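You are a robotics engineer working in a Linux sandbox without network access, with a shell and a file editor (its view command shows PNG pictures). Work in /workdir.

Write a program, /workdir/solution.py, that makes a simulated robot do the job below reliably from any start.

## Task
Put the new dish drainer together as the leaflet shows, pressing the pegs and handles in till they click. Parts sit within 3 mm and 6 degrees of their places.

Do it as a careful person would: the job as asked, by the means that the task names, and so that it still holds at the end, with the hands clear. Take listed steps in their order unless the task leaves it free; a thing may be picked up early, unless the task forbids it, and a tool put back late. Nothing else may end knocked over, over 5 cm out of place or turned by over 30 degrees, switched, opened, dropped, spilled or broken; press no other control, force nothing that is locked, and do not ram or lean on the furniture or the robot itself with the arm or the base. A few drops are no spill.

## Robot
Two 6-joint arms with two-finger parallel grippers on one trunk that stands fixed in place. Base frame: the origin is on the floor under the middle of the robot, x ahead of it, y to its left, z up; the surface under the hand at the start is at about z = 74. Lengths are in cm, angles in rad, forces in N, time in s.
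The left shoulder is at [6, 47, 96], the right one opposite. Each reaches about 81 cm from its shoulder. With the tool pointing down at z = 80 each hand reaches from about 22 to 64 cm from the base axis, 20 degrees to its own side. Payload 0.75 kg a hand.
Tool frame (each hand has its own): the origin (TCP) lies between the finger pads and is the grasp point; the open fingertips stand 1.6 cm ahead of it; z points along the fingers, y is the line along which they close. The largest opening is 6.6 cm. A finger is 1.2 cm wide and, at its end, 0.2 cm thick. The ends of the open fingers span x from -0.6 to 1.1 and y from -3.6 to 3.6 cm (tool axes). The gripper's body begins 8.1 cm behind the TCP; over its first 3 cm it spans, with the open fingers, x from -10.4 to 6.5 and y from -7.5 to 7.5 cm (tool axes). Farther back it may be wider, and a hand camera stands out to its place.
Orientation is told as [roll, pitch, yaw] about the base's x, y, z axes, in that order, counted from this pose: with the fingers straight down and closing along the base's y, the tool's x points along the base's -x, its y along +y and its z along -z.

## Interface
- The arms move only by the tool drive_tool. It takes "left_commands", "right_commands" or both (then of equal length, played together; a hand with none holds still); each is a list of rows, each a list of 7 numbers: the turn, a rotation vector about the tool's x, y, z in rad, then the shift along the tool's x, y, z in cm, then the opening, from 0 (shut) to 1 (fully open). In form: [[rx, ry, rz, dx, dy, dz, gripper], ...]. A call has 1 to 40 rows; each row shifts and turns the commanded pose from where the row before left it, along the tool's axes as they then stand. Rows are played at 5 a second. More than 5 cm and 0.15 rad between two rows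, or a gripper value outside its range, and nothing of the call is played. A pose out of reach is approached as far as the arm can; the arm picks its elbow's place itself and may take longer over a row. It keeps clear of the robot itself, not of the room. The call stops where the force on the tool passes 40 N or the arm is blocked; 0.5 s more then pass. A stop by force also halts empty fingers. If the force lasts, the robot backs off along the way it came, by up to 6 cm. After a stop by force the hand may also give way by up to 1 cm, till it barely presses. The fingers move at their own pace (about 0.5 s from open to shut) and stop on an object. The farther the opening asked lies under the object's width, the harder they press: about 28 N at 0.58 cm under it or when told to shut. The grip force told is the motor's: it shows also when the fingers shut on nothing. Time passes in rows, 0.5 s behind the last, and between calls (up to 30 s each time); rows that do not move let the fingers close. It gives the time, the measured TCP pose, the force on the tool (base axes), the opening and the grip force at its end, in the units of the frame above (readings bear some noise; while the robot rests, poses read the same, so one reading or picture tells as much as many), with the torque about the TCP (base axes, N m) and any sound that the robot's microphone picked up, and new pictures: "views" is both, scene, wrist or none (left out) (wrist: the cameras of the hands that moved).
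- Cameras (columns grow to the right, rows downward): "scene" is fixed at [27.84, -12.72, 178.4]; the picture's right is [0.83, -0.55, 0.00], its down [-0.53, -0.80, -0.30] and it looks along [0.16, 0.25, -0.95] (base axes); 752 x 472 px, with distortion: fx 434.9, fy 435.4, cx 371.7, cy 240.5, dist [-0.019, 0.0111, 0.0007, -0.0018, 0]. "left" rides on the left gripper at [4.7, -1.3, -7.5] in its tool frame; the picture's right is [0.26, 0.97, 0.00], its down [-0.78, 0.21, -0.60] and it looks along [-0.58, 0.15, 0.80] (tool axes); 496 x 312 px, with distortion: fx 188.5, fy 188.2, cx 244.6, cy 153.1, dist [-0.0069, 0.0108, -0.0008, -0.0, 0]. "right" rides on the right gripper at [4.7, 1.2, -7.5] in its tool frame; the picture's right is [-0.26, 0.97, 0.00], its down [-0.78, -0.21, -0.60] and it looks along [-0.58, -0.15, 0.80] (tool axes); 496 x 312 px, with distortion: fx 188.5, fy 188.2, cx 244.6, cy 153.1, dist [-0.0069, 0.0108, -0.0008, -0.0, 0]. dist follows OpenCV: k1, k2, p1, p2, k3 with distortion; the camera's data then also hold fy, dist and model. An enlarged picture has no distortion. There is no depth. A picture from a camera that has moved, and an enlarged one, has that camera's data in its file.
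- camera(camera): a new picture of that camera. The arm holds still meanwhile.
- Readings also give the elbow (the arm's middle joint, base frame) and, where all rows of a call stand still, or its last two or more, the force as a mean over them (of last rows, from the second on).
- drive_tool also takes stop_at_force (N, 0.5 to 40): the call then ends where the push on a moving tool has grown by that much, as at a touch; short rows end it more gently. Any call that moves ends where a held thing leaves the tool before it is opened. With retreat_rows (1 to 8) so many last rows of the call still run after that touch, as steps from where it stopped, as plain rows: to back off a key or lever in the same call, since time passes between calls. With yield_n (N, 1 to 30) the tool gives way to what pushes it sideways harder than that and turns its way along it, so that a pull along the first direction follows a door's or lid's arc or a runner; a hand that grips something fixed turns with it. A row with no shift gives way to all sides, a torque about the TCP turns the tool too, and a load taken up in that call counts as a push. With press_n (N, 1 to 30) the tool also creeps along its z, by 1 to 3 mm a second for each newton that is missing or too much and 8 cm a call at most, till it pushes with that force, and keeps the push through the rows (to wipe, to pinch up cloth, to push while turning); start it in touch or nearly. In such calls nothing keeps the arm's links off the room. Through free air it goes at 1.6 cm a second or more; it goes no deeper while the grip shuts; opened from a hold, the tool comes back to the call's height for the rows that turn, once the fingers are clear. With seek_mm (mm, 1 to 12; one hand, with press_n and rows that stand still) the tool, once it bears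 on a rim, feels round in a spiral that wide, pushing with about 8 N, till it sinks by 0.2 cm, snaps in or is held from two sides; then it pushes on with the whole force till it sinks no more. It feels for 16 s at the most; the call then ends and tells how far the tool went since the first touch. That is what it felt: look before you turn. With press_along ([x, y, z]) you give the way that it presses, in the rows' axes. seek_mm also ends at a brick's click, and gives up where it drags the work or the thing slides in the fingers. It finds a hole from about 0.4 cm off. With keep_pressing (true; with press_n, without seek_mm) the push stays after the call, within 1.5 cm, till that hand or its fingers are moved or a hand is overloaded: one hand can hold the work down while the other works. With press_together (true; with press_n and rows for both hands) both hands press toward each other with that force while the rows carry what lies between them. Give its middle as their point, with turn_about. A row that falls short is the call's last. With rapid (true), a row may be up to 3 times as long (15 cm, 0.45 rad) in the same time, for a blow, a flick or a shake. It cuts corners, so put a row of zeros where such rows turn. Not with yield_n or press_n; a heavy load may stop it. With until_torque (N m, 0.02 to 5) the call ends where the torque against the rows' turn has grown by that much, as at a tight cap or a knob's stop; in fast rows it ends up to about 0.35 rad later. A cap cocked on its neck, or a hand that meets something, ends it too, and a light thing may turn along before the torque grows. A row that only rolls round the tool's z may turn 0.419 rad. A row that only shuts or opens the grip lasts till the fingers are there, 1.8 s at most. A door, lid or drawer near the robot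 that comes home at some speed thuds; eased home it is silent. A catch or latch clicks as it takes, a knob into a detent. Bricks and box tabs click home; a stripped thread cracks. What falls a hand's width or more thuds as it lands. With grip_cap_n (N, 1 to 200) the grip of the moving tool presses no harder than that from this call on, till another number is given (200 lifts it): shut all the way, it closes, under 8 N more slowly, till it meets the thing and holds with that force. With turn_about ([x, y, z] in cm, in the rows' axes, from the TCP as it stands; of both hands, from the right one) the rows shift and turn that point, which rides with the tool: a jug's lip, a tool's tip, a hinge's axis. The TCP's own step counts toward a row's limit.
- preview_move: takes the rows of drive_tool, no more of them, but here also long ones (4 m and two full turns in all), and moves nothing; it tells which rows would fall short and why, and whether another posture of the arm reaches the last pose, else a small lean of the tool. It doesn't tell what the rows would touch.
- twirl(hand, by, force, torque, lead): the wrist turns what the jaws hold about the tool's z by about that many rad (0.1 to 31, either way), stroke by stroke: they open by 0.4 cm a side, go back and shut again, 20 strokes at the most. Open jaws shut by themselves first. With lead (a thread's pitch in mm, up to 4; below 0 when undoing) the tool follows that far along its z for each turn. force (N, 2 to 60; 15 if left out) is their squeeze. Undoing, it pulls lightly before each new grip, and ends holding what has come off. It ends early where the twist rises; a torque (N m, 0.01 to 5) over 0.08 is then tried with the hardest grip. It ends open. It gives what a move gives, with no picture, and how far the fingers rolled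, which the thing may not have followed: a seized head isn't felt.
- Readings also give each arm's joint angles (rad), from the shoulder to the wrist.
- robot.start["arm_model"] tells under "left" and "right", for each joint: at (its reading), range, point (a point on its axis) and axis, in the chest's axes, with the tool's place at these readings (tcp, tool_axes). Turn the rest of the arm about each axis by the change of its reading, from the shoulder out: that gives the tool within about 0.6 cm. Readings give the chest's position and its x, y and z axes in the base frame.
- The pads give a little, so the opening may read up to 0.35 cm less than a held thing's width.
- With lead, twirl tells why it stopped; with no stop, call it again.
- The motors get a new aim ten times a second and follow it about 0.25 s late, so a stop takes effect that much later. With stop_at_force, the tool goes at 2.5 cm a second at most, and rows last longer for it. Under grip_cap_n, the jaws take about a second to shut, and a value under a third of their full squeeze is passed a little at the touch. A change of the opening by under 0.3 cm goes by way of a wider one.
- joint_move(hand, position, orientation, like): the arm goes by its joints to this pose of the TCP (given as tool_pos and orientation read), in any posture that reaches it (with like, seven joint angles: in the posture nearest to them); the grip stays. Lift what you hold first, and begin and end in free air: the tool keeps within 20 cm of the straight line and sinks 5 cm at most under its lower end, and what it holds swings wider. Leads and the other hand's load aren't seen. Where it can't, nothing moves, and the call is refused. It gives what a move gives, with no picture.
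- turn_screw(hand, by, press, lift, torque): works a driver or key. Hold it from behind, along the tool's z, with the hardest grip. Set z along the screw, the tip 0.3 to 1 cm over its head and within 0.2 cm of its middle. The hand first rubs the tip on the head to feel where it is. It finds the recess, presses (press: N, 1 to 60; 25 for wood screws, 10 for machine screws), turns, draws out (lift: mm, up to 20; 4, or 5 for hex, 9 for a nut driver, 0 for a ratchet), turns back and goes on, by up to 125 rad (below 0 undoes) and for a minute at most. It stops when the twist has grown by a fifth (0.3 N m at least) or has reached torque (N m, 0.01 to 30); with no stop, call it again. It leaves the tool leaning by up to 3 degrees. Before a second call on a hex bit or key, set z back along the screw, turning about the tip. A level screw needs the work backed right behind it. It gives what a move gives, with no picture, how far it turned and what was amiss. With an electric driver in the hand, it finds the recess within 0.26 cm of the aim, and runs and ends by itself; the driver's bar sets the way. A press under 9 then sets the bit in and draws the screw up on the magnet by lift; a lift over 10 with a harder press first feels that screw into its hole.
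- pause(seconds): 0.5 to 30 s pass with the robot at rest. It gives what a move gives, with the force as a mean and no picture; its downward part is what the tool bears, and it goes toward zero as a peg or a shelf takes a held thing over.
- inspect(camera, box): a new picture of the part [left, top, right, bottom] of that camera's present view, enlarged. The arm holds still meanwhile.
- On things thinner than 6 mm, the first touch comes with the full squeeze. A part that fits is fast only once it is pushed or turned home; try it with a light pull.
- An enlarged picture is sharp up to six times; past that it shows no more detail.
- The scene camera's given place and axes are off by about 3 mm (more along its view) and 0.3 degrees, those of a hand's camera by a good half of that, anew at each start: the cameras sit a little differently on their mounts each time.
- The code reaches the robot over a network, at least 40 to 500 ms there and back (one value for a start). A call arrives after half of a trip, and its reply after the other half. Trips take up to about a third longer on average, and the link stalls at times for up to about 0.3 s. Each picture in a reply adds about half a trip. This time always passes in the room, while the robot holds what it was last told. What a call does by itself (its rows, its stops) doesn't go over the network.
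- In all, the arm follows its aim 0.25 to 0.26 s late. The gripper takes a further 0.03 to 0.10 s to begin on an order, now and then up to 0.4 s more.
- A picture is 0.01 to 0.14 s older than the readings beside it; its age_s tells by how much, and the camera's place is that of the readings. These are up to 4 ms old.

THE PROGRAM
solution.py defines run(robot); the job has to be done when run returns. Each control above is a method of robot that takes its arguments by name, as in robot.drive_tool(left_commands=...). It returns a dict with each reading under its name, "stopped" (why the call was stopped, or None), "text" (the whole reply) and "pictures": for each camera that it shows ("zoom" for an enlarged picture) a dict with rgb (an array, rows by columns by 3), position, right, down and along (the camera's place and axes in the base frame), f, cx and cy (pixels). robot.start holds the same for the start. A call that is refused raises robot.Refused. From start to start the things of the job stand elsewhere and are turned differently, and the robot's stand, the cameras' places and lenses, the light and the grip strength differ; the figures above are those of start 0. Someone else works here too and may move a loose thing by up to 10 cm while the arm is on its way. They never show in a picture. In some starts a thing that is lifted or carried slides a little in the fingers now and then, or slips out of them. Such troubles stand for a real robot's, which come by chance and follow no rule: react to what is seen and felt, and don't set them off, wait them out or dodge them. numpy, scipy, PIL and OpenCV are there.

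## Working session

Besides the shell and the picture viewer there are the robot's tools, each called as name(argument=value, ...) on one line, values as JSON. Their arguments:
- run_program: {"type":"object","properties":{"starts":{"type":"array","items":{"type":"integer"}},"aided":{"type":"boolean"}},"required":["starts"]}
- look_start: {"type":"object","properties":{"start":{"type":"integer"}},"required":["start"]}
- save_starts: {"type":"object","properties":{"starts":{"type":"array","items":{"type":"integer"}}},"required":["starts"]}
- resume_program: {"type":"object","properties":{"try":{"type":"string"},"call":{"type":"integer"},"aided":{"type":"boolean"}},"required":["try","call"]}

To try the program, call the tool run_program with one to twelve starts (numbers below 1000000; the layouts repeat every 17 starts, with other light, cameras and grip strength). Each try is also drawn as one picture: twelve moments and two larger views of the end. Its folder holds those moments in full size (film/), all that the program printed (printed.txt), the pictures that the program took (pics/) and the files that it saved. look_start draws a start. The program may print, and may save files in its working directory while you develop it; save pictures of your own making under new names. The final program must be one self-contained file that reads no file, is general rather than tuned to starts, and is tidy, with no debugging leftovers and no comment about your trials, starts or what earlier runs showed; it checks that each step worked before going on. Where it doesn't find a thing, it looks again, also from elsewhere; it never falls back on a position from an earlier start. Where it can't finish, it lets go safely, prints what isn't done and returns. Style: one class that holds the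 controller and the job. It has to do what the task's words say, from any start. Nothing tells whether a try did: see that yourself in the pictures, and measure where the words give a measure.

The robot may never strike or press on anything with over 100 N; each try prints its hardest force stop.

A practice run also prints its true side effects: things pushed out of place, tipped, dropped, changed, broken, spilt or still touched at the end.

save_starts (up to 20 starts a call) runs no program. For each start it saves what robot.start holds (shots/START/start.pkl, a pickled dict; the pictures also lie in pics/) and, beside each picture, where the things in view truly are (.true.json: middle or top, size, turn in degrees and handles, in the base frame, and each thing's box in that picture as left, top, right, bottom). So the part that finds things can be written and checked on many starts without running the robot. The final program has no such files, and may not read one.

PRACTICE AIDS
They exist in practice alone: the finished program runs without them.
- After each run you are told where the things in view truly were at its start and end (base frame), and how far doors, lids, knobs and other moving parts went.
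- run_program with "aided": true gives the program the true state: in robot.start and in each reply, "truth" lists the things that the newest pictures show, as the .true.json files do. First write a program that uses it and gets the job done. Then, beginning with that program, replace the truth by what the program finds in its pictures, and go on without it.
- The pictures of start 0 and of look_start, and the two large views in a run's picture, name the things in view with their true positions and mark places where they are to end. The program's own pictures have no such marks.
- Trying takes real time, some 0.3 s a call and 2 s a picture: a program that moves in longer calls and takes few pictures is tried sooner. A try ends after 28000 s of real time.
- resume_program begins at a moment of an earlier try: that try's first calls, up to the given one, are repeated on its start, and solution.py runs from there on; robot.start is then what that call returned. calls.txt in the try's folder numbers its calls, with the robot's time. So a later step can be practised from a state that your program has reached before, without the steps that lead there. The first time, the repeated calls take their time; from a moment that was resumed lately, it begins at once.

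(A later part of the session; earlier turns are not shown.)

View /tmp/ends045.png

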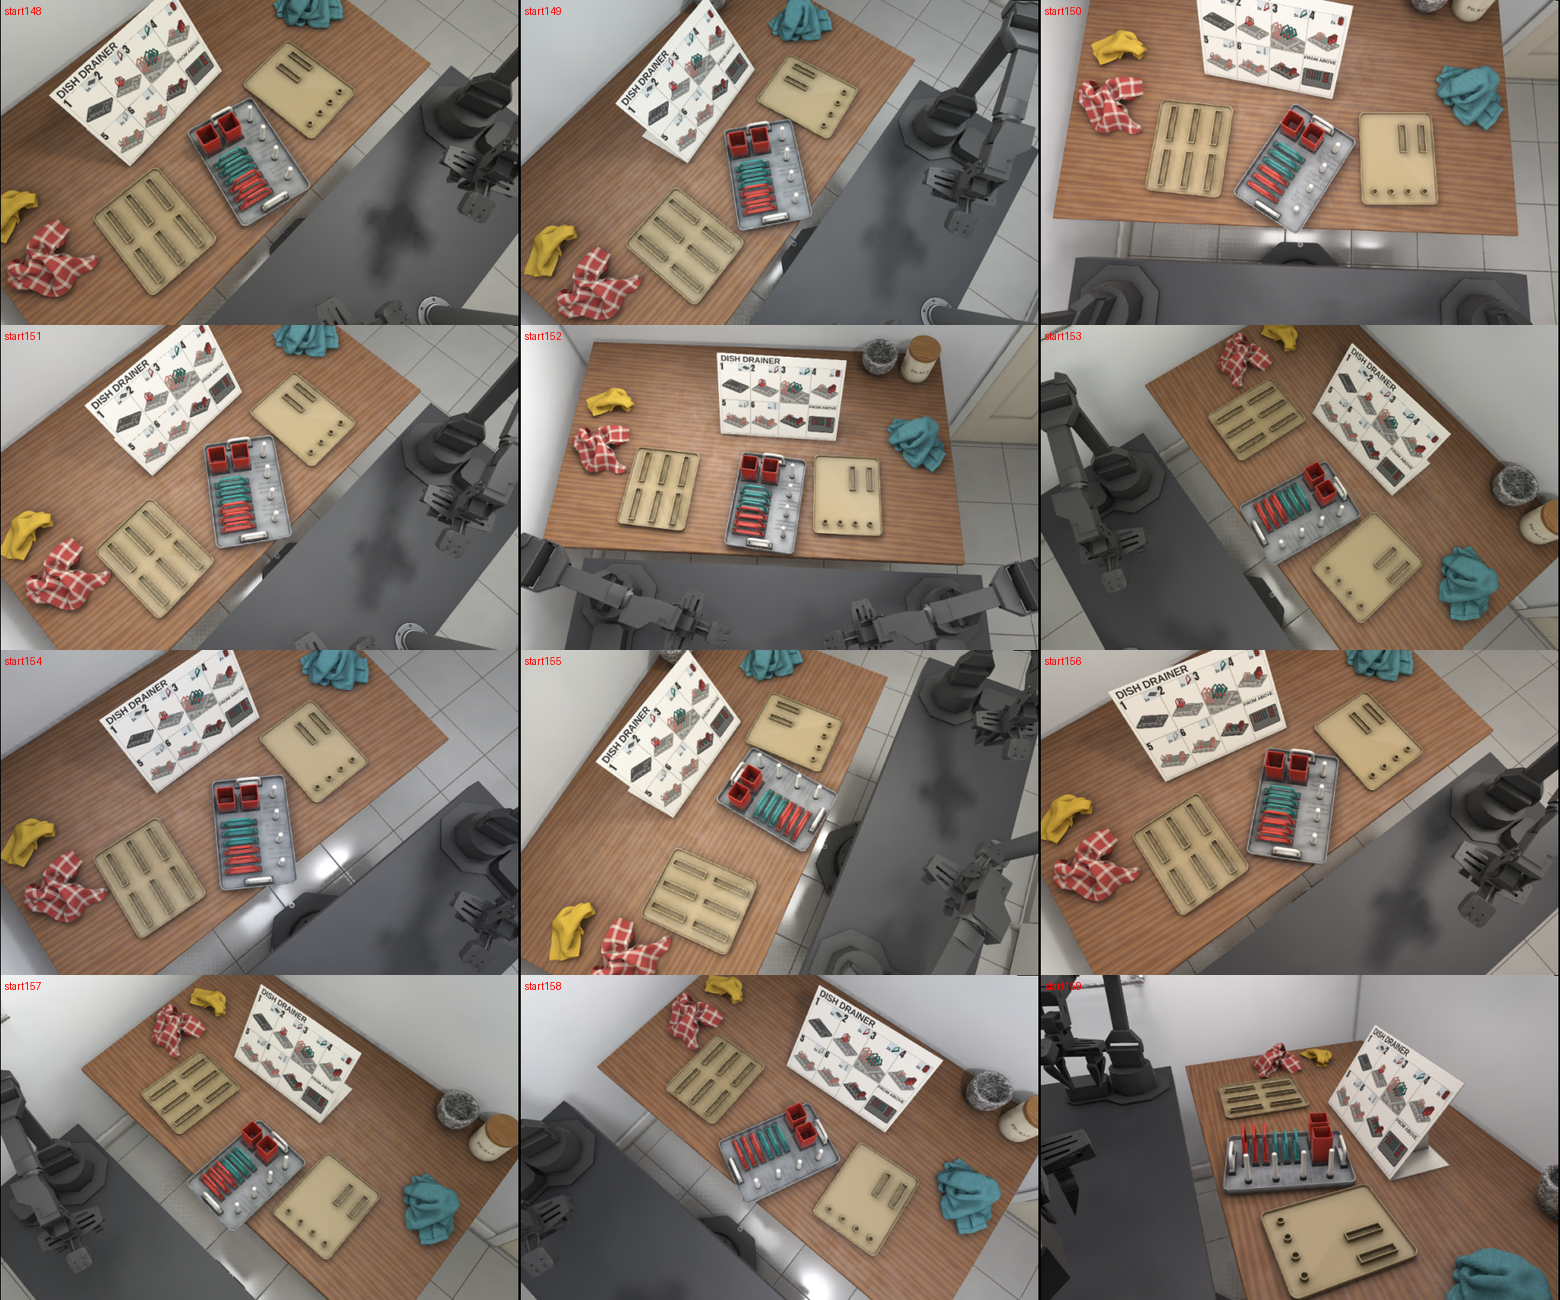

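run_program(starts=[160,161,162,163,164,165,166,167,168,169,170,171])

```text
start 160: the program ran to its end; ended at 1394 s after 755 calls; force stops 0; side effects: none; picture: runs/046_start160/film.png
truly, at the start (base frame, cm): drainer base middle [54.2, 14.2, 75.2], turned -89.0 degrees; tall plate hoop middle [59.2, 52.0, 79.1], turned -94.0 degrees; tall plate hoop middle [44.7, 46.0, 79.1], turned -94.0 degrees; tall plate hoop middle [58.2, 38.0, 79.1], turned -94.0 degrees; low plate hoop middle [45.2, 53.0, 77.7], turned -94.0 degrees; low plate hoop middle [58.7, 45.0, 77.7], turned -94.0 degrees; low plate hoop middle [44.2, 39.0, 77.7], turned -94.0 degrees; cutlery cup middle [38.3, -33.6, 78.7], turned 113.0 degrees; cutlery cup middle [35.0, 6.0, 78.7], turned 37.0 degrees; tumbler peg middle [40.0, -9.0, 79.1], turned 90.0 degrees; tumbler peg middle [40.0, -14.0, 79.1], turned 90.0 degrees; tumbler peg middle [40.0, -19.0, 79.1], turned 90.0 degrees; tumbler peg middle [40.0, -24.0, 79.1], turned 90.0 degrees; drainer handle middle [56.5, -18.5, 77.6], turned -90.0 degrees; drainer handle middle [56.5, -24.5, 77.6], turned -90.0 degrees; hoop packing tray middle [51.7, 45.5, 74.8], turned -94.0 degrees
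truly, at the end (base frame, cm): drainer base middle [44.4, 9.2, 75.2], turned -3.0 degrees; tall plate hoop middle [38.6, 13.7, 79.2], turned -3.0 degrees; tall plate hoop middle [32.9, 14.0, 79.2], turned -3.0 degrees; tall plate hoop middle [35.7, 13.9, 79.2], turned -3.0 degrees; low plate hoop middle [44.5, 13.3, 77.8], turned -3.0 degrees; low plate hoop middle [47.4, 13.2, 77.8], turned -3.0 degrees; low plate hoop middle [41.5, 13.6, 77.8], turned -3.0 degrees; cutlery cup middle [53.9, 8.8, 79.2], turned 87.0 degrees; cutlery cup middle [54.3, 15.8, 79.2], turned 177.0 degrees; tumbler peg middle [40.3, 2.0, 79.2], turned 146.0 degrees; tumbler peg middle [33.1, 2.5, 79.2], turned 147.0 degrees; tumbler peg middle [47.6, 1.7, 79.2], turned 56.0 degrees; tumbler peg middle [54.8, 1.4, 79.2], turned 56.0 degrees; drainer handle middle [29.2, 10.1, 77.7], turned -3.0 degrees; drainer handle middle [59.6, 8.3, 77.7], turned -3.0 degrees
the cup does not go in
the cup does not go in
the pegs' tray is not where it was
The drainer is put together.

start 161: the program ran to its end; ended at 869 s after 455 calls; force stops 0; side effects: none; picture: runs/046_start161/film.png
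truly, at the start (base frame, cm): drainer base middle [48.6, 10.2, 75.2], turned 157.0 degrees; tall plate hoop middle [57.7, 48.3, 79.1], turned -88.0 degrees; tall plate hoop middle [43.9, 40.9, 79.1], turned -88.0 degrees; tall plate hoop middle [58.1, 34.3, 79.1], turned -88.0 degrees; low plate hoop middle [43.7, 47.9, 77.7], turned -88.0 degrees; low plate hoop middle [57.9, 41.3, 77.7], turned -88.0 degrees; low plate hoop middle [44.1, 33.9, 77.7], turned -88.0 degrees; cutlery cup middle [47.0, -24.5, 79.1], turned 180.0 degrees; cutlery cup middle [53.1, -39.2, 78.7], turned -65.0 degrees; tumbler peg middle [40.0, -14.0, 79.1], turned 90.0 degrees; tumbler peg middle [40.0, -19.0, 79.1], turned 90.0 degrees; tumbler peg middle [40.0, -24.0, 79.1], turned 90.0 degrees; tumbler peg middle [40.0, -29.0, 79.1], turned 90.0 degrees; drainer handle middle [56.5, -23.5, 77.6], turned -90.0 degrees; drainer handle middle [56.5, -29.5, 77.6], turned -90.0 degrees; hoop packing tray middle [50.9, 41.1, 74.8], turned -88.0 degrees
truly, at the end (base frame, cm): drainer base middle [43.7, 4.5, 75.2], turned -6.0 degrees; tall plate hoop middle [35.3, 9.6, 79.2], turned -6.0 degrees; tall plate hoop middle [32.4, 9.9, 79.2], turned -6.0 degrees; tall plate hoop middle [38.1, 9.4, 79.2], turned -6.0 degrees; low plate hoop middle [43.9, 8.7, 77.8], turned -6.0 degrees; low plate hoop middle [46.8, 8.4, 77.8], turned 174.0 degrees; low plate hoop middle [41.0, 9.1, 77.8], turned -6.0 degrees; cutlery cup middle [53.1, 3.7, 79.2], turned -96.0 degrees; cutlery cup middle [53.8, 10.7, 79.2], turned 84.0 degrees; tumbler peg middle [32.2, -1.5, 79.2], turned 25.0 degrees; tumbler peg middle [39.3, -2.3, 79.2], turned 143.0 degrees; tumbler peg middle [46.4, -3.2, 79.2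], turned 143.0 degrees; tumbler peg middle [53.6, -3.8, 79.2], turned 24.0 degrees; drainer handle middle [28.5, 6.1, 77.7], turned -6.0 degrees; drainer handle middle [58.8, 3.0, 77.7], turned -6.0 degrees
The drainer is put together.

start 162: the program ran to its end; ended at 1106 s after 598 calls; force stops 0; side effects: none; picture: runs/046_start162/film.png
truly, at the start (base frame, cm): drainer base middle [48.3, 4.6, 75.2], turned -86.0 degrees; tall plate hoop middle [55.1, 44.0, 79.1], turned -95.0 degrees; tall plate hoop middle [40.6, 38.1, 79.1], turned -95.0 degrees; tall plate hoop middle [54.0, 30.0, 79.1], turned -95.0 degrees; low plate hoop middle [41.2, 45.1, 77.7], turned -95.0 degrees; low plate hoop middle [54.6, 37.0, 77.7], turned -95.0 degrees; low plate hoop middle [40.0, 31.2, 77.7], turned -95.0 degrees; cutlery cup middle [29.9, -5.2, 78.7], turned 101.0 degrees; cutlery cup middle [39.7, -44.3, 78.7], turned 19.0 degrees; tumbler peg middle [35.0, -19.0, 79.1], turned 90.0 degrees; tumbler peg middle [35.0, -24.0, 79.1], turned 90.0 degrees; tumbler peg middle [35.0, -29.0, 79.1], turned 90.0 degrees; tumbler peg middle [35.0, -34.0, 79.1], turned 90.0 degrees; drainer handle middle [51.5, -28.5, 77.6], turned -90.0 degrees; drainer handle middle [51.5, -34.5, 77.6], turned -90.0 degrees; peg packing tray middle [45.5, -26.5, 74.8], turned -90.0 degrees
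truly, at the end (base frame, cm): drainer base middle [40.1, 4.6, 75.2], turned -33.0 degrees; tall plate hoop middle [35.0, 13.0, 79.2], turned -33.0 degrees; tall plate hoop middle [32.6, 14.6, 79.2], turned -33.0 degrees; tall plate hoop middle [37.4, 11.4, 79.2], turned -33.0 degrees; low plate hoop middle [42.2, 8.3, 77.8], turned -33.0 degrees; low plate hoop middle [39.9, 9.8, 77.8], turned -33.0 degrees; low plate hoop middle [44.7, 6.7, 77.8], turned -33.0 degrees; cutlery cup middle [48.2, -0.4, 79.2], turned 57.0 degrees; cutlery cup middle [52.0, 5.5, 79.2], turned 146.0 degrees; tumbler peg middle [45.2, -7.3, 79.2], turned 116.0 degrees; tumbler peg middle [39.2, -3.4, 79.2], turned 26.0 degrees; tumbler peg middle [33.1, 0.5, 79.2], turned 57.0 degrees; tumbler peg middle [27.1, 4.5, 79.2], turned 118.0 degrees; drainer handle middle [27.4, 12.9, 77.7], turned -33.0 degrees; drainer handle middle [52.9, -3.7, 77.7], turned -34.0 degrees
the cup is not where it was
the cup does not go in
The drainer is put together.

start 163: the program ran to its end; ended at 809 s after 471 calls; force stops 0; side effects: none; picture: runs/046_start163/film.png
truly, at the start (base frame, cm): drainer base middle [55.5, -0.3, 75.2], turned -89.0 degrees; tall plate hoop middle [60.1, 38.9, 79.1], turned -88.0 degrees; tall plate hoop middle [46.4, 31.3, 79.1], turned -88.0 degrees; tall plate hoop middle [60.7, 24.9, 79.1], turned -88.0 degrees; low plate hoop middle [46.1, 38.3, 77.7], turned -88.0 degrees; low plate hoop middle [60.4, 31.9, 77.7], turned -88.0 degrees; low plate hoop middle [46.7, 24.3, 77.7], turned -88.0 degrees; cutlery cup middle [46.9, -36.4, 79.1], turned -11.0 degrees; cutlery cup middle [34.9, -5.4, 78.7], turned 138.0 degrees;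 tumbler peg middle [41.3, -24.5, 79.1], turned 90.0 degrees; tumbler peg middle [41.4, -29.5, 79.1], turned 90.0 degrees; tumbler peg middle [41.4, -34.5, 79.1], turned 90.0 degrees; tumbler peg middle [41.4, -39.5, 79.1], turned 90.0 degrees; drainer handle middle [57.9, -33.8, 77.6], turned -90.0 degrees; drainer handle middle [57.9, -39.8, 77.6], turned -90.0 degrees; hoop packing tray middle [53.4, 31.6, 74.8], turned -88.0 degrees
truly, at the end (base frame, cm): drainer base middle [47.2, -2.7, 75.2], turned -21.0 degrees; tall plate hoop middle [40.4, 4.4, 79.2], turned -21.0 degrees; tall plate hoop middle [37.8, 5.5, 79.2], turned -21.0 degrees; tall plate hoop middle [43.1, 3.4, 79.2], turned -21.0 degrees; low plate hoop middle [45.9, 2.3, 77.8], turned -21.0 degrees; low plate hoop middle [51.3, 0.3, 77.8], turned -21.0 degrees; low plate hoop middle [48.6, 1.3, 77.8], turned -21.0 degrees; cutlery cup middle [56.1, -5.9, 79.2], turned -111.0 degrees; cutlery cup middle [58.6, 0.6, 79.2], turned 159.0 degrees; tumbler peg middle [54.6, -13.3, 79.2], turned 129.0 degrees; tumbler peg middle [47.9, -10.7, 79.2], turned 99.0 degrees; tumbler peg middle [41.3, -8.2, 79.2], turned -111.0 degrees; tumbler peg middle [34.5, -5.5, 79.2], turned 69.0 degrees; drainer handle middle [61.4, -8.2, 77.7], turned 159.0 degrees; drainer handle middle [33.1, 2.8, 77.7], turned -21.0 degrees
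The drainer is put together.

start 164: the program ran to its end; ended at 990 s after 498 calls; force stops 0; side effects: none; picture: runs/046_start164/film.png
truly, at the start (base frame, cm): drainer base middle [49.1, -4.7, 75.2], turned -86.0 degrees; tall plate hoop middle [54.7, 33.7, 79.1], turned -89.0 degrees; tall plate hoop middle [40.8, 26.5, 79.1], turned -89.0 degrees; tall plate hoop middle [55.0, 19.7, 79.1], turned -89.0 degrees; low plate hoop middle [40.7, 33.5, 77.7], turned -89.0 degrees; low plate hoop middle [54.8, 26.7, 77.7], turned -89.0 degrees; low plate hoop middle [41.0, 19.5, 77.7], turned -89.0 degrees; cutlery cup middle [29.3, -7.4, 78.7], turned 164.0 degrees; cutlery cup middle [50.1, -30.3, 79.1], turned -19.0 degrees; tumbler peg middle [35.0, -29.0, 79.1], turned 90.0 degrees; tumbler peg middle [35.0, -34.0, 79.1], turned 90.0 degrees; tumbler peg middle [35.0, -39.0, 79.1], turned 90.0 degrees; tumbler peg middle [35.0, -44.0, 79.1], turned 90.0 degrees; drainer handle middle [51.5, -38.5, 77.6], turned -90.0 degrees; peg packing tray middle [45.5, -36.5, 74.8], turned -90.0 degrees; hoop packing tray middle [47.8, 26.6, 74.8], turned -89.0 degrees
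truly, at the end (base frame, cm): drainer base middle [40.8, -5.2, 75.2], turned -41.0 degrees; tall plate hoop middle [36.9, 3.8, 79.2], turned 139.0 degrees; tall plate hoop middle [34.8, 5.8, 79.2], turned 139.0 degrees; tall plate hoop middle [39.1, 1.9, 79.2], turned 139.0 degrees; low plate hoop middle [43.5, -1.9, 77.8], turned 139.0 degrees; low plate hoop middle [41.3, 0.0, 77.8], turned 139.0 degrees; low plate hoop middle [45.7, -3.8, 77.8], turned 139.0 degrees; cutlery cup middle [48.1, -11.3, 79.2], turned -131.0 degrees; cutlery cup middle [52.7, -6.0, 79.2], turned -41.0 degrees; tumbler peg middle [44.2, -17.7, 79.2], turned 48.0 degrees; tumbler peg middle [38.7, -13.0, 79.2], turned 49.0 degrees; tumbler peg middle [33.3, -8.2, 79.2], turned 49.0 degrees; tumbler peg middle [28.0, -3.4, 79.2], turned 49.0 degrees; drainer handle middle [29.4, 4.8, 77.7], turned -41.0 degrees; drainer handle middle [52.3, -15.2, 77.7], turned -41.0 degrees
The drainer is put together.

start 165: the program ran to its end; ended at 923 s after 476 calls; force stops 0; side effects: none; picture: runs/046_start165/film.png
truly, at the start (base frame, cm): drainer base middle [44.5, 1.2, 75.2], turned 1.0 degrees; tall plate hoop middle [53.8, 41.6, 79.1], turned -93.0 degrees; tall plate hoop middle [39.4, 35.5, 79.1], turned -93.0 degrees; tall plate hoop middle [52.9, 27.6, 79.1], turned -93.0 degrees; low plate hoop middle [39.8, 42.4, 77.7], turned -93.0 degrees; low plate hoop middle [53.3, 34.6, 77.7], turned -93.0 degrees; low plate hoop middle [39.0, 28.5, 77.7], turned -93.0 degrees; cutlery cup middle [43.9, -21.4, 79.1], turned 42.0 degrees; cutlery cup middle [33.0, -44.8, 78.7], turned 95.0 degrees; tumbler peg middle [37.1, -19.2, 79.1], turned 93.0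 degrees; tumbler peg middle [37.4, -24.2, 79.1], turned 93.0 degrees; tumbler peg middle [37.6, -29.2, 79.1], turned 93.0 degrees; tumbler peg middle [37.8, -34.2, 79.1], turned 93.0 degrees; drainer handle middle [54.1, -28.0, 77.6], turned -87.0 degrees; drainer handle middle [54.3, -34.0, 77.6], turned -87.0 degrees; hoop packing tray middle [46.4, 35.0, 74.8], turned -93.0 degrees
truly, at the end (base frame, cm): drainer base middle [42.3, 2.4, 75.2], turned -14.0 degrees; tall plate hoop middle [34.7, 8.7, 79.2], turned -14.0 degrees; tall plate hoop middle [31.9, 9.4, 79.2], turned -14.0 degrees; tall plate hoop middle [37.5, 8.0, 79.2], turned -14.0 degrees; low plate hoop middle [43.2, 6.5, 77.8], turned -14.0 degrees; low plate hoop middle [46.0, 5.8, 77.8], turned 166.0 degrees; low plate hoop middle [40.3, 7.2, 77.8], turned 166.0 degrees; cutlery cup middle [53.3, 7.1, 79.2], turned -14.0 degrees; cutlery cup middle [51.5, 0.3, 79.2], turned 76.0 degrees; tumbler peg middle [50.9, -7.3, 79.2], turned 136.0 degrees; tumbler peg middle [44.0, -5.5, 79.2], turned 154.0 degrees; tumbler peg middle [37.0, -3.7, 79.2], turned 46.0 degrees; tumbler peg middle [30.0, -1.9, 79.2], turned 75.0 degrees; drainer handle middle [57.0, -1.3, 77.7], turned -14.0 degrees; drainer handle middle [27.6, 6.2, 77.7], turned -15.0 degrees
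The drainer is put together.

start 166: the program ran to its end; ended at 1095 s after 483 calls; force stops 0; side effects: none; picture: runs/046_start166/film.png
truly, at the start (base frame, cm): drainer base middle [42.1, -4.7, 75.2], turned -94.0 degrees; tall plate hoop middle [54.2, 33.2, 79.1], turned -91.0 degrees; tall plate hoop middle [40.2, 26.3, 79.1], turned -91.0 degrees; tall plate hoop middle [54.1, 19.2, 79.1], turned -91.0 degrees; low plate hoop middle [40.2, 33.3, 77.7], turned -91.0 degrees; low plate hoop middle [54.2, 26.2, 77.7], turned -91.0 degrees; low plate hoop middle [40.1, 19.3, 77.7], turned -91.0 degrees; cutlery cup middle [55.6, -33.5, 79.1], turned 102.0 degrees; cutlery cup middle [43.4, -38.2, 79.1], turned -112.0 degrees; tumbler peg middle [35.5, -31.3, 79.1], turned 95.0 degrees; tumbler peg middle [35.9, -36.3, 79.1], turned 95.0 degrees; tumbler peg middle [36.4, -41.3, 79.1], turned 95.0 degrees; tumbler peg middle [36.9, -46.3, 79.1], turned 95.0 degrees; drainer handle middle [52.8, -39.3, 77.6], turned -85.0 degrees; drainer handle middle [53.3, -45.3, 77.6], turned -85.0 degrees; peg packing tray middle [46.6, -37.9, 74.8], turned -85.0 degrees
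truly, at the end (base frame, cm): drainer base middle [39.4, -6.8, 75.2], turned -62.0 degrees; tall plate hoop middle [38.9, 3.0, 79.2], turned 118.0 degrees; tall plate hoop middle [37.5, 5.5, 79.2], turned 118.0 degrees; tall plate hoop middle [40.3, 0.4, 79.2], turned 118.0 degrees; low plate hoop middle [43.0, -4.6, 77.8], turned -62.0 degrees; low plate hoop middle [41.6, -2.1, 77.8], turned 118.0 degrees; low plate hoop middle [44.4, -7.2, 77.8], turned 118.0 degrees; cutlery cup middle [50.2, -11.8, 79.2], turned 119.0 degrees; cutlery cup middle [44.1, -15.1, 79.2], turned -152.0 degrees; tumbler peg middle [38.2, -19.7, 79.2], turned 28.0 degrees; tumbler peg middle [34.7, -13.4, 79.2], turned 28.0 degrees; tumbler peg middle [31.3, -7.1, 79.2], turned 28.0 degrees; tumbler peg middle [27.9, -0.7, 79.2], turned 28.0 degrees; drainer handle middle [46.6, -20.2, 77.7], turned -61.0 degrees; drainer handle middle [32.2, 6.6, 77.7], turned -62.0 degrees
The drainer is put together.

start 167: the program ran to its end; ended at 1071 s after 540 calls; force stops 0; side effects: none; picture: runs/046_start167/film.png
truly, at the start (base frame, cm): drainer base middle [47.7, 7.7, 75.2], turned -173.0 degrees; tall plate hoop middle [58.6, 41.6, 79.1], turned -93.0 degrees; tall plate hoop middle [44.3, 35.5, 79.1], turned -93.0 degrees; tall plate hoop middle [57.8, 27.7, 79.1], turned -93.0 degrees; low plate hoop middle [44.7, 42.4, 77.7], turned -93.0 degrees; low plate hoop middle [58.2, 34.7, 77.7], turned -93.0 degrees; low plate hoop middle [43.8, 28.5, 77.7], turned -93.0 degrees; cutlery cup middle [50.4, -25.6, 79.1], turned 10.0 degrees; cutlery cup middle [42.3, -10.6, 78.7], turned -14.0 degrees; tumbler peg middle [39.7, -21.5, 79.1], turned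 92.0 degrees; tumbler peg middle [39.9, -26.5, 79.1], turned 92.0 degrees; tumbler peg middle [40.1, -31.5, 79.1], turned 92.0 degrees; tumbler peg middle [40.3, -36.5, 79.1], turned 92.0 degrees; drainer handle middle [56.5, -30.4, 77.6], turned -88.0 degrees; drainer handle middle [56.8, -36.4, 77.6], turned -88.0 degrees; hoop packing tray middle [51.2, 35.1, 74.8], turned -93.0 degrees
truly, at the end (base frame, cm): drainer base middle [46.3, 1.7, 75.2], turned -31.0 degrees; tall plate hoop middle [40.9, 9.9, 79.2], turned -31.0 degrees; tall plate hoop middle [38.5, 11.4, 79.2], turned -31.0 degrees; tall plate hoop middle [43.4, 8.4, 79.2], turned -31.0 degrees; low plate hoop middle [48.4, 5.4, 77.8], turned -31.0 degrees; low plate hoop middle [45.9, 6.9, 77.8], turned 149.0 degrees; low plate hoop middle [50.9, 3.9, 77.8], turned -31.0 degrees; cutlery cup middle [54.5, -3.1, 79.2], turned 59.0 degrees; cutlery cup middle [58.2, 2.9, 79.2], turned 148.0 degrees; tumbler peg middle [51.9, -10.1, 79.2], turned 119.0 degrees; tumbler peg middle [45.7, -6.4, 79.2], turned 118.0 degrees; tumbler peg middle [39.5, -2.6, 79.2], turned 148.0 degrees; tumbler peg middle [33.3, 1.1, 79.2], turned 118.0 degrees; drainer handle middle [59.3, -6.2, 77.7], turned -31.0 degrees; drainer handle middle [33.4, 9.6, 77.7], turned -31.0 degrees
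the cup is not where it was
The drainer is put together.

start 168: the program ran to its end; ended at 787 s after 449 calls; force stops 0; side effects: none; picture: runs/046_start168/film.png
truly, at the start (base frame, cm): drainer base middle [50.8, 0.3, 75.2], turned -84.0 degrees; tall plate hoop middle [52.5, 40.2, 79.1], turned -86.0 degrees; tall plate hoop middle [39.0, 32.2, 79.1], turned -86.0 degrees; tall plate hoop middle [53.5, 26.2, 79.1], turned -86.0 degrees; low plate hoop middle [38.5, 39.2, 77.7], turned -86.0 degrees; low plate hoop middle [53.0, 33.2, 77.7], turned -86.0 degrees; low plate hoop middle [39.5, 25.2, 77.7], turned -86.0 degrees; cutlery cup middle [42.3, -29.2, 79.1], turned -99.0 degrees; cutlery cup middle [32.2, -47.4, 78.7], turned -147.0 degrees; tumbler peg middle [35.0, -24.0, 79.1], turned 90.0 degrees; tumbler peg middle [35.0, -29.0, 79.1], turned 90.0 degrees; tumbler peg middle [35.0, -34.0, 79.1], turned 90.0 degrees; tumbler peg middle [35.0, -39.0, 79.1], turned 90.0 degrees; drainer handle middle [51.5, -33.5, 77.6], turned -90.0 degrees; drainer handle middle [51.5, -39.5, 77.6], turned -90.0 degrees; hoop packing tray middle [46.0, 32.7, 74.8], turned -86.0 degrees
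truly, at the end (base frame, cm): drainer base middle [40.1, 0.4, 75.2], turned -38.0 degrees; tall plate hoop middle [35.6, 9.2, 79.2], turned -38.0 degrees; tall plate hoop middle [33.3, 11.0, 79.2], turned -38.0 degrees; tall plate hoop middle [37.9, 7.4, 79.2], turned -38.0 degrees; low plate hoop middle [42.4, 3.9, 77.8], turned -38.0 degrees; low plate hoop middle [40.2, 5.7, 77.8], turned 142.0 degrees; low plate hoop middle [44.8, 2.1, 77.8], turned 142.0 degrees; cutlery cup middle [52.0, 0.3, 79.2], turned 52.0 degrees; cutlery cup middle [47.8, -5.2, 79.2], turned 142.0 degrees; tumbler peg middle [44.2, -11.8, 79.2], turned 52.0 degrees; tumbler peg middle [38.4, -7.4, 79.2], turned 53.0 degrees; tumbler peg middle [32.9, -3.1, 79.2], turned -97.0 degrees; tumbler peg middle [27.1, 1.4, 79.2], turned 53.0 degrees; drainer handle middle [52.1, -8.9, 77.7], turned -38.0 degrees; drainer handle middle [28.1, 9.7, 77.7], turned -38.0 degrees
The drainer is put together.

start 169: the program ran to its end; ended at 828 s after 476 calls; force stops 0; side effects: none; picture: runs/046_start169/film.png
truly, at the start (base frame, cm): drainer base middle [49.1, 11.0, 75.2], turned -87.0 degrees; tall plate hoop middle [52.5, 48.5, 79.1], turned -90.0 degrees; tall plate hoop middle [38.5, 41.5, 79.1], turned -90.0 degrees; tall plate hoop middle [52.5, 34.5, 79.1], turned -90.0 degrees; low plate hoop middle [38.5, 48.5, 77.7], turned -90.0 degrees; low plate hoop middle [52.5, 41.5, 77.7], turned -90.0 degrees; low plate hoop middle [38.5, 34.5, 77.7], turned -90.0 degrees; cutlery cup middle [55.0, -15.0, 79.1], turned -90.0 degrees; cutlery cup middle [34.4, -39.3, 78.7], turned 34.0 degrees; tumbler peg middle [35.0, -14.0, 79.1], turned 90.0 degrees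; tumbler peg middle [35.0, -19.0, 79.1], turned 90.0 degrees; tumbler peg middle [35.0, -24.0, 79.1], turned 90.0 degrees; tumbler peg middle [35.0, -29.0, 79.1], turned 90.0 degrees; drainer handle middle [51.5, -23.5, 77.6], turned -90.0 degrees; drainer handle middle [51.5, -29.5, 77.6], turned -90.0 degrees; peg packing tray middle [45.5, -21.5, 74.8], turned -90.0 degrees
truly, at the end (base frame, cm): drainer base middle [42.7, 6.1, 75.2], turned -14.0 degrees; tall plate hoop middle [37.9, 11.6, 79.2], turned -14.0 degrees; tall plate hoop middle [32.2, 13.0, 79.2], turned -14.0 degrees; tall plate hoop middle [35.1, 12.3, 79.2], turned -14.0 degrees; low plate hoop middle [43.6, 10.2, 77.8], turned -14.0 degrees; low plate hoop middle [46.4, 9.5, 77.8], turned -14.0 degrees; low plate hoop middle [40.7, 10.9, 77.8], turned -14.0 degrees; cutlery cup middle [53.6, 10.8, 79.2], turned 76.0 degrees; cutlery cup middle [51.9, 4.0, 79.2], turned -14.0 degrees; tumbler peg middle [30.3, 1.6, 79.2], turned 138.0 degrees; tumbler peg middle [37.4, -0.1, 79.2], turned 136.0 degrees; tumbler peg middle [44.5, -1.8, 79.2], turned 138.0 degrees; tumbler peg middle [51.4, -3.5, 79.2], turned 45.0 degrees; drainer handle middle [57.5, 2.4, 77.7], turned -14.0 degrees; drainer handle middle [27.9, 9.7, 77.7], turned -14.0 degrees
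The drainer is put together.

start 170: the program ran to its end; ended at 1014 s after 558 calls; force stops 0; side effects: none; picture: runs/046_start170/film.png
truly, at the start (base frame, cm): drainer base middle [57.1, 14.8, 75.2], turned 93.0 degrees; tall plate hoop middle [60.7, 52.9, 79.1], turned -89.0 degrees; tall plate hoop middle [46.8, 45.7, 79.1], turned -89.0 degrees; tall plate hoop middle [60.9, 38.9, 79.1], turned -89.0 degrees; low plate hoop middle [46.7, 52.7, 77.7], turned -89.0 degrees; low plate hoop middle [60.8, 45.9, 77.7], turned -89.0 degrees; low plate hoop middle [46.9, 38.7, 77.7], turned -89.0 degrees; cutlery cup middle [34.6, 0.5, 78.7], turned -128.0 degrees; cutlery cup middle [33.0, 15.3, 78.7], turned -95.0 degrees; tumbler peg middle [39.9, -11.8, 79.1], turned 94.0 degrees; tumbler peg middle [40.2, -16.8, 79.1], turned 94.0 degrees; tumbler peg middle [40.5, -21.8, 79.1], turned 94.0 degrees; tumbler peg middle [40.9, -26.7, 79.1], turned 94.0 degrees; drainer handle middle [57.0, -20.2, 77.6], turned -86.0 degrees; drainer handle middle [57.4, -26.2, 77.6], turned -86.0 degrees; peg packing tray middle [50.9, -18.6, 74.8], turned -86.0 degrees
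truly, at the end (base frame, cm): drainer base middle [44.0, 7.4, 75.2], turned -5.0 degrees; tall plate hoop middle [35.5, 12.4, 79.2], turned 175.0 degrees; tall plate hoop middle [32.6, 12.7, 79.2], turned 175.0 degrees; tall plate hoop middle [38.4, 12.1, 79.2], turned 175.0 degrees; low plate hoop middle [44.2, 11.6, 77.8], turned -6.0 degrees; low plate hoop middle [41.3, 11.9, 77.8], turned -5.0 degrees; low plate hoop middle [47.1, 11.3, 77.8], turned -5.0 degrees; cutlery cup middle [54.1, 13.7, 79.2], turned -95.0 degrees; cutlery cup middle [53.4, 6.7, 79.2], turned -5.0 degrees; tumbler peg middle [32.4, 1.1, 79.2], turned 146.0 degrees; tumbler peg middle [39.7, 0.5, 79.2], turned 169.0 degrees; tumbler peg middle [46.9, -0.1, 79.2], turned 55.0 degrees; tumbler peg middle [54.1, -0.7, 79.2], turned 54.0 degrees; drainer handle middle [28.9, 8.8, 77.7], turned -5.0 degrees; drainer handle middle [59.1, 6.0, 77.7], turned -5.0 degrees
the cup is not where it was
the base is not where it was
The drainer is put together.

start 171: the program ran to its end; ended at 870 s after 469 calls; force stops 0; side effects: none; picture: runs/046_start171/film.png
truly, at the start (base frame, cm): drainer base middle [53.2, 4.8, 75.2], turned 178.0 degrees; tall plate hoop middle [64.2, 38.8, 79.1], turned -86.0 degrees; tall plate hoop middle [50.7, 30.9, 79.1], turned -86.0 degrees; tall plate hoop middle [65.2, 24.9, 79.1], turned -86.0 degrees; low plate hoop middle [50.2, 37.8, 77.7], turned -86.0 degrees; low plate hoop middle [64.7, 31.9, 77.7], turned -86.0 degrees; low plate hoop middle [51.2, 23.9, 77.7], turned -86.0 degrees; cutlery cup middle [38.5, -26.5, 78.7], turned -86.0 degrees; cutlery cup middle [37.4, -36.1, 78.7], turned 14.0 degrees;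 tumbler peg middle [47.2, -23.6, 79.1], turned 91.0 degrees; tumbler peg middle [47.3, -28.6, 79.1], turned 91.0 degrees; tumbler peg middle [47.4, -33.6, 79.1], turned 91.0 degrees; tumbler peg middle [47.4, -38.6, 79.1], turned 91.0 degrees; drainer handle middle [63.8, -32.9, 77.6], turned -89.0 degrees; drainer handle middle [63.9, -38.9, 77.6], turned -89.0 degrees; hoop packing tray middle [57.7, 31.4, 74.8], turned -86.0 degrees
truly, at the end (base frame, cm): drainer base middle [46.7, 1.0, 75.2], turned -30.0 degrees; tall plate hoop middle [43.7, 7.7, 79.2], turned -31.0 degrees; tall plate hoop middle [38.7, 10.7, 79.2], turned -30.0 degrees; tall plate hoop middle [41.2, 9.2, 79.2], turned -30.0 degrees; low plate hoop middle [46.2, 6.3, 77.8], turned -30.0 degrees; low plate hoop middle [51.2, 3.3, 77.8], turned -31.0 degrees; low plate hoop middle [48.7, 4.8, 77.8], turned -31.0 degrees; cutlery cup middle [58.5, 2.4, 79.2], turned 60.0 degrees; cutlery cup middle [55.0, -3.6, 79.2], turned -120.0 degrees; tumbler peg middle [52.3, -10.6, 79.2], turned 121.0 degrees; tumbler peg middle [46.2, -7.0, 79.2], turned 120.0 degrees; tumbler peg middle [39.8, -3.4, 79.2], turned 151.0 degrees; tumbler peg middle [33.7, 0.3, 79.3], turned 149.0 degrees; drainer handle middle [33.6, 8.8, 77.7], turned -31.0 degrees; drainer handle middle [59.8, -6.7, 77.7], turned 150.0 degrees
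the tall hoop has slipped out of the fingers
the left arm was stopped: stopped in row 1 (left hand): the held thing left the tool; the commanded pose is now the measured one
The drainer is put together.
```

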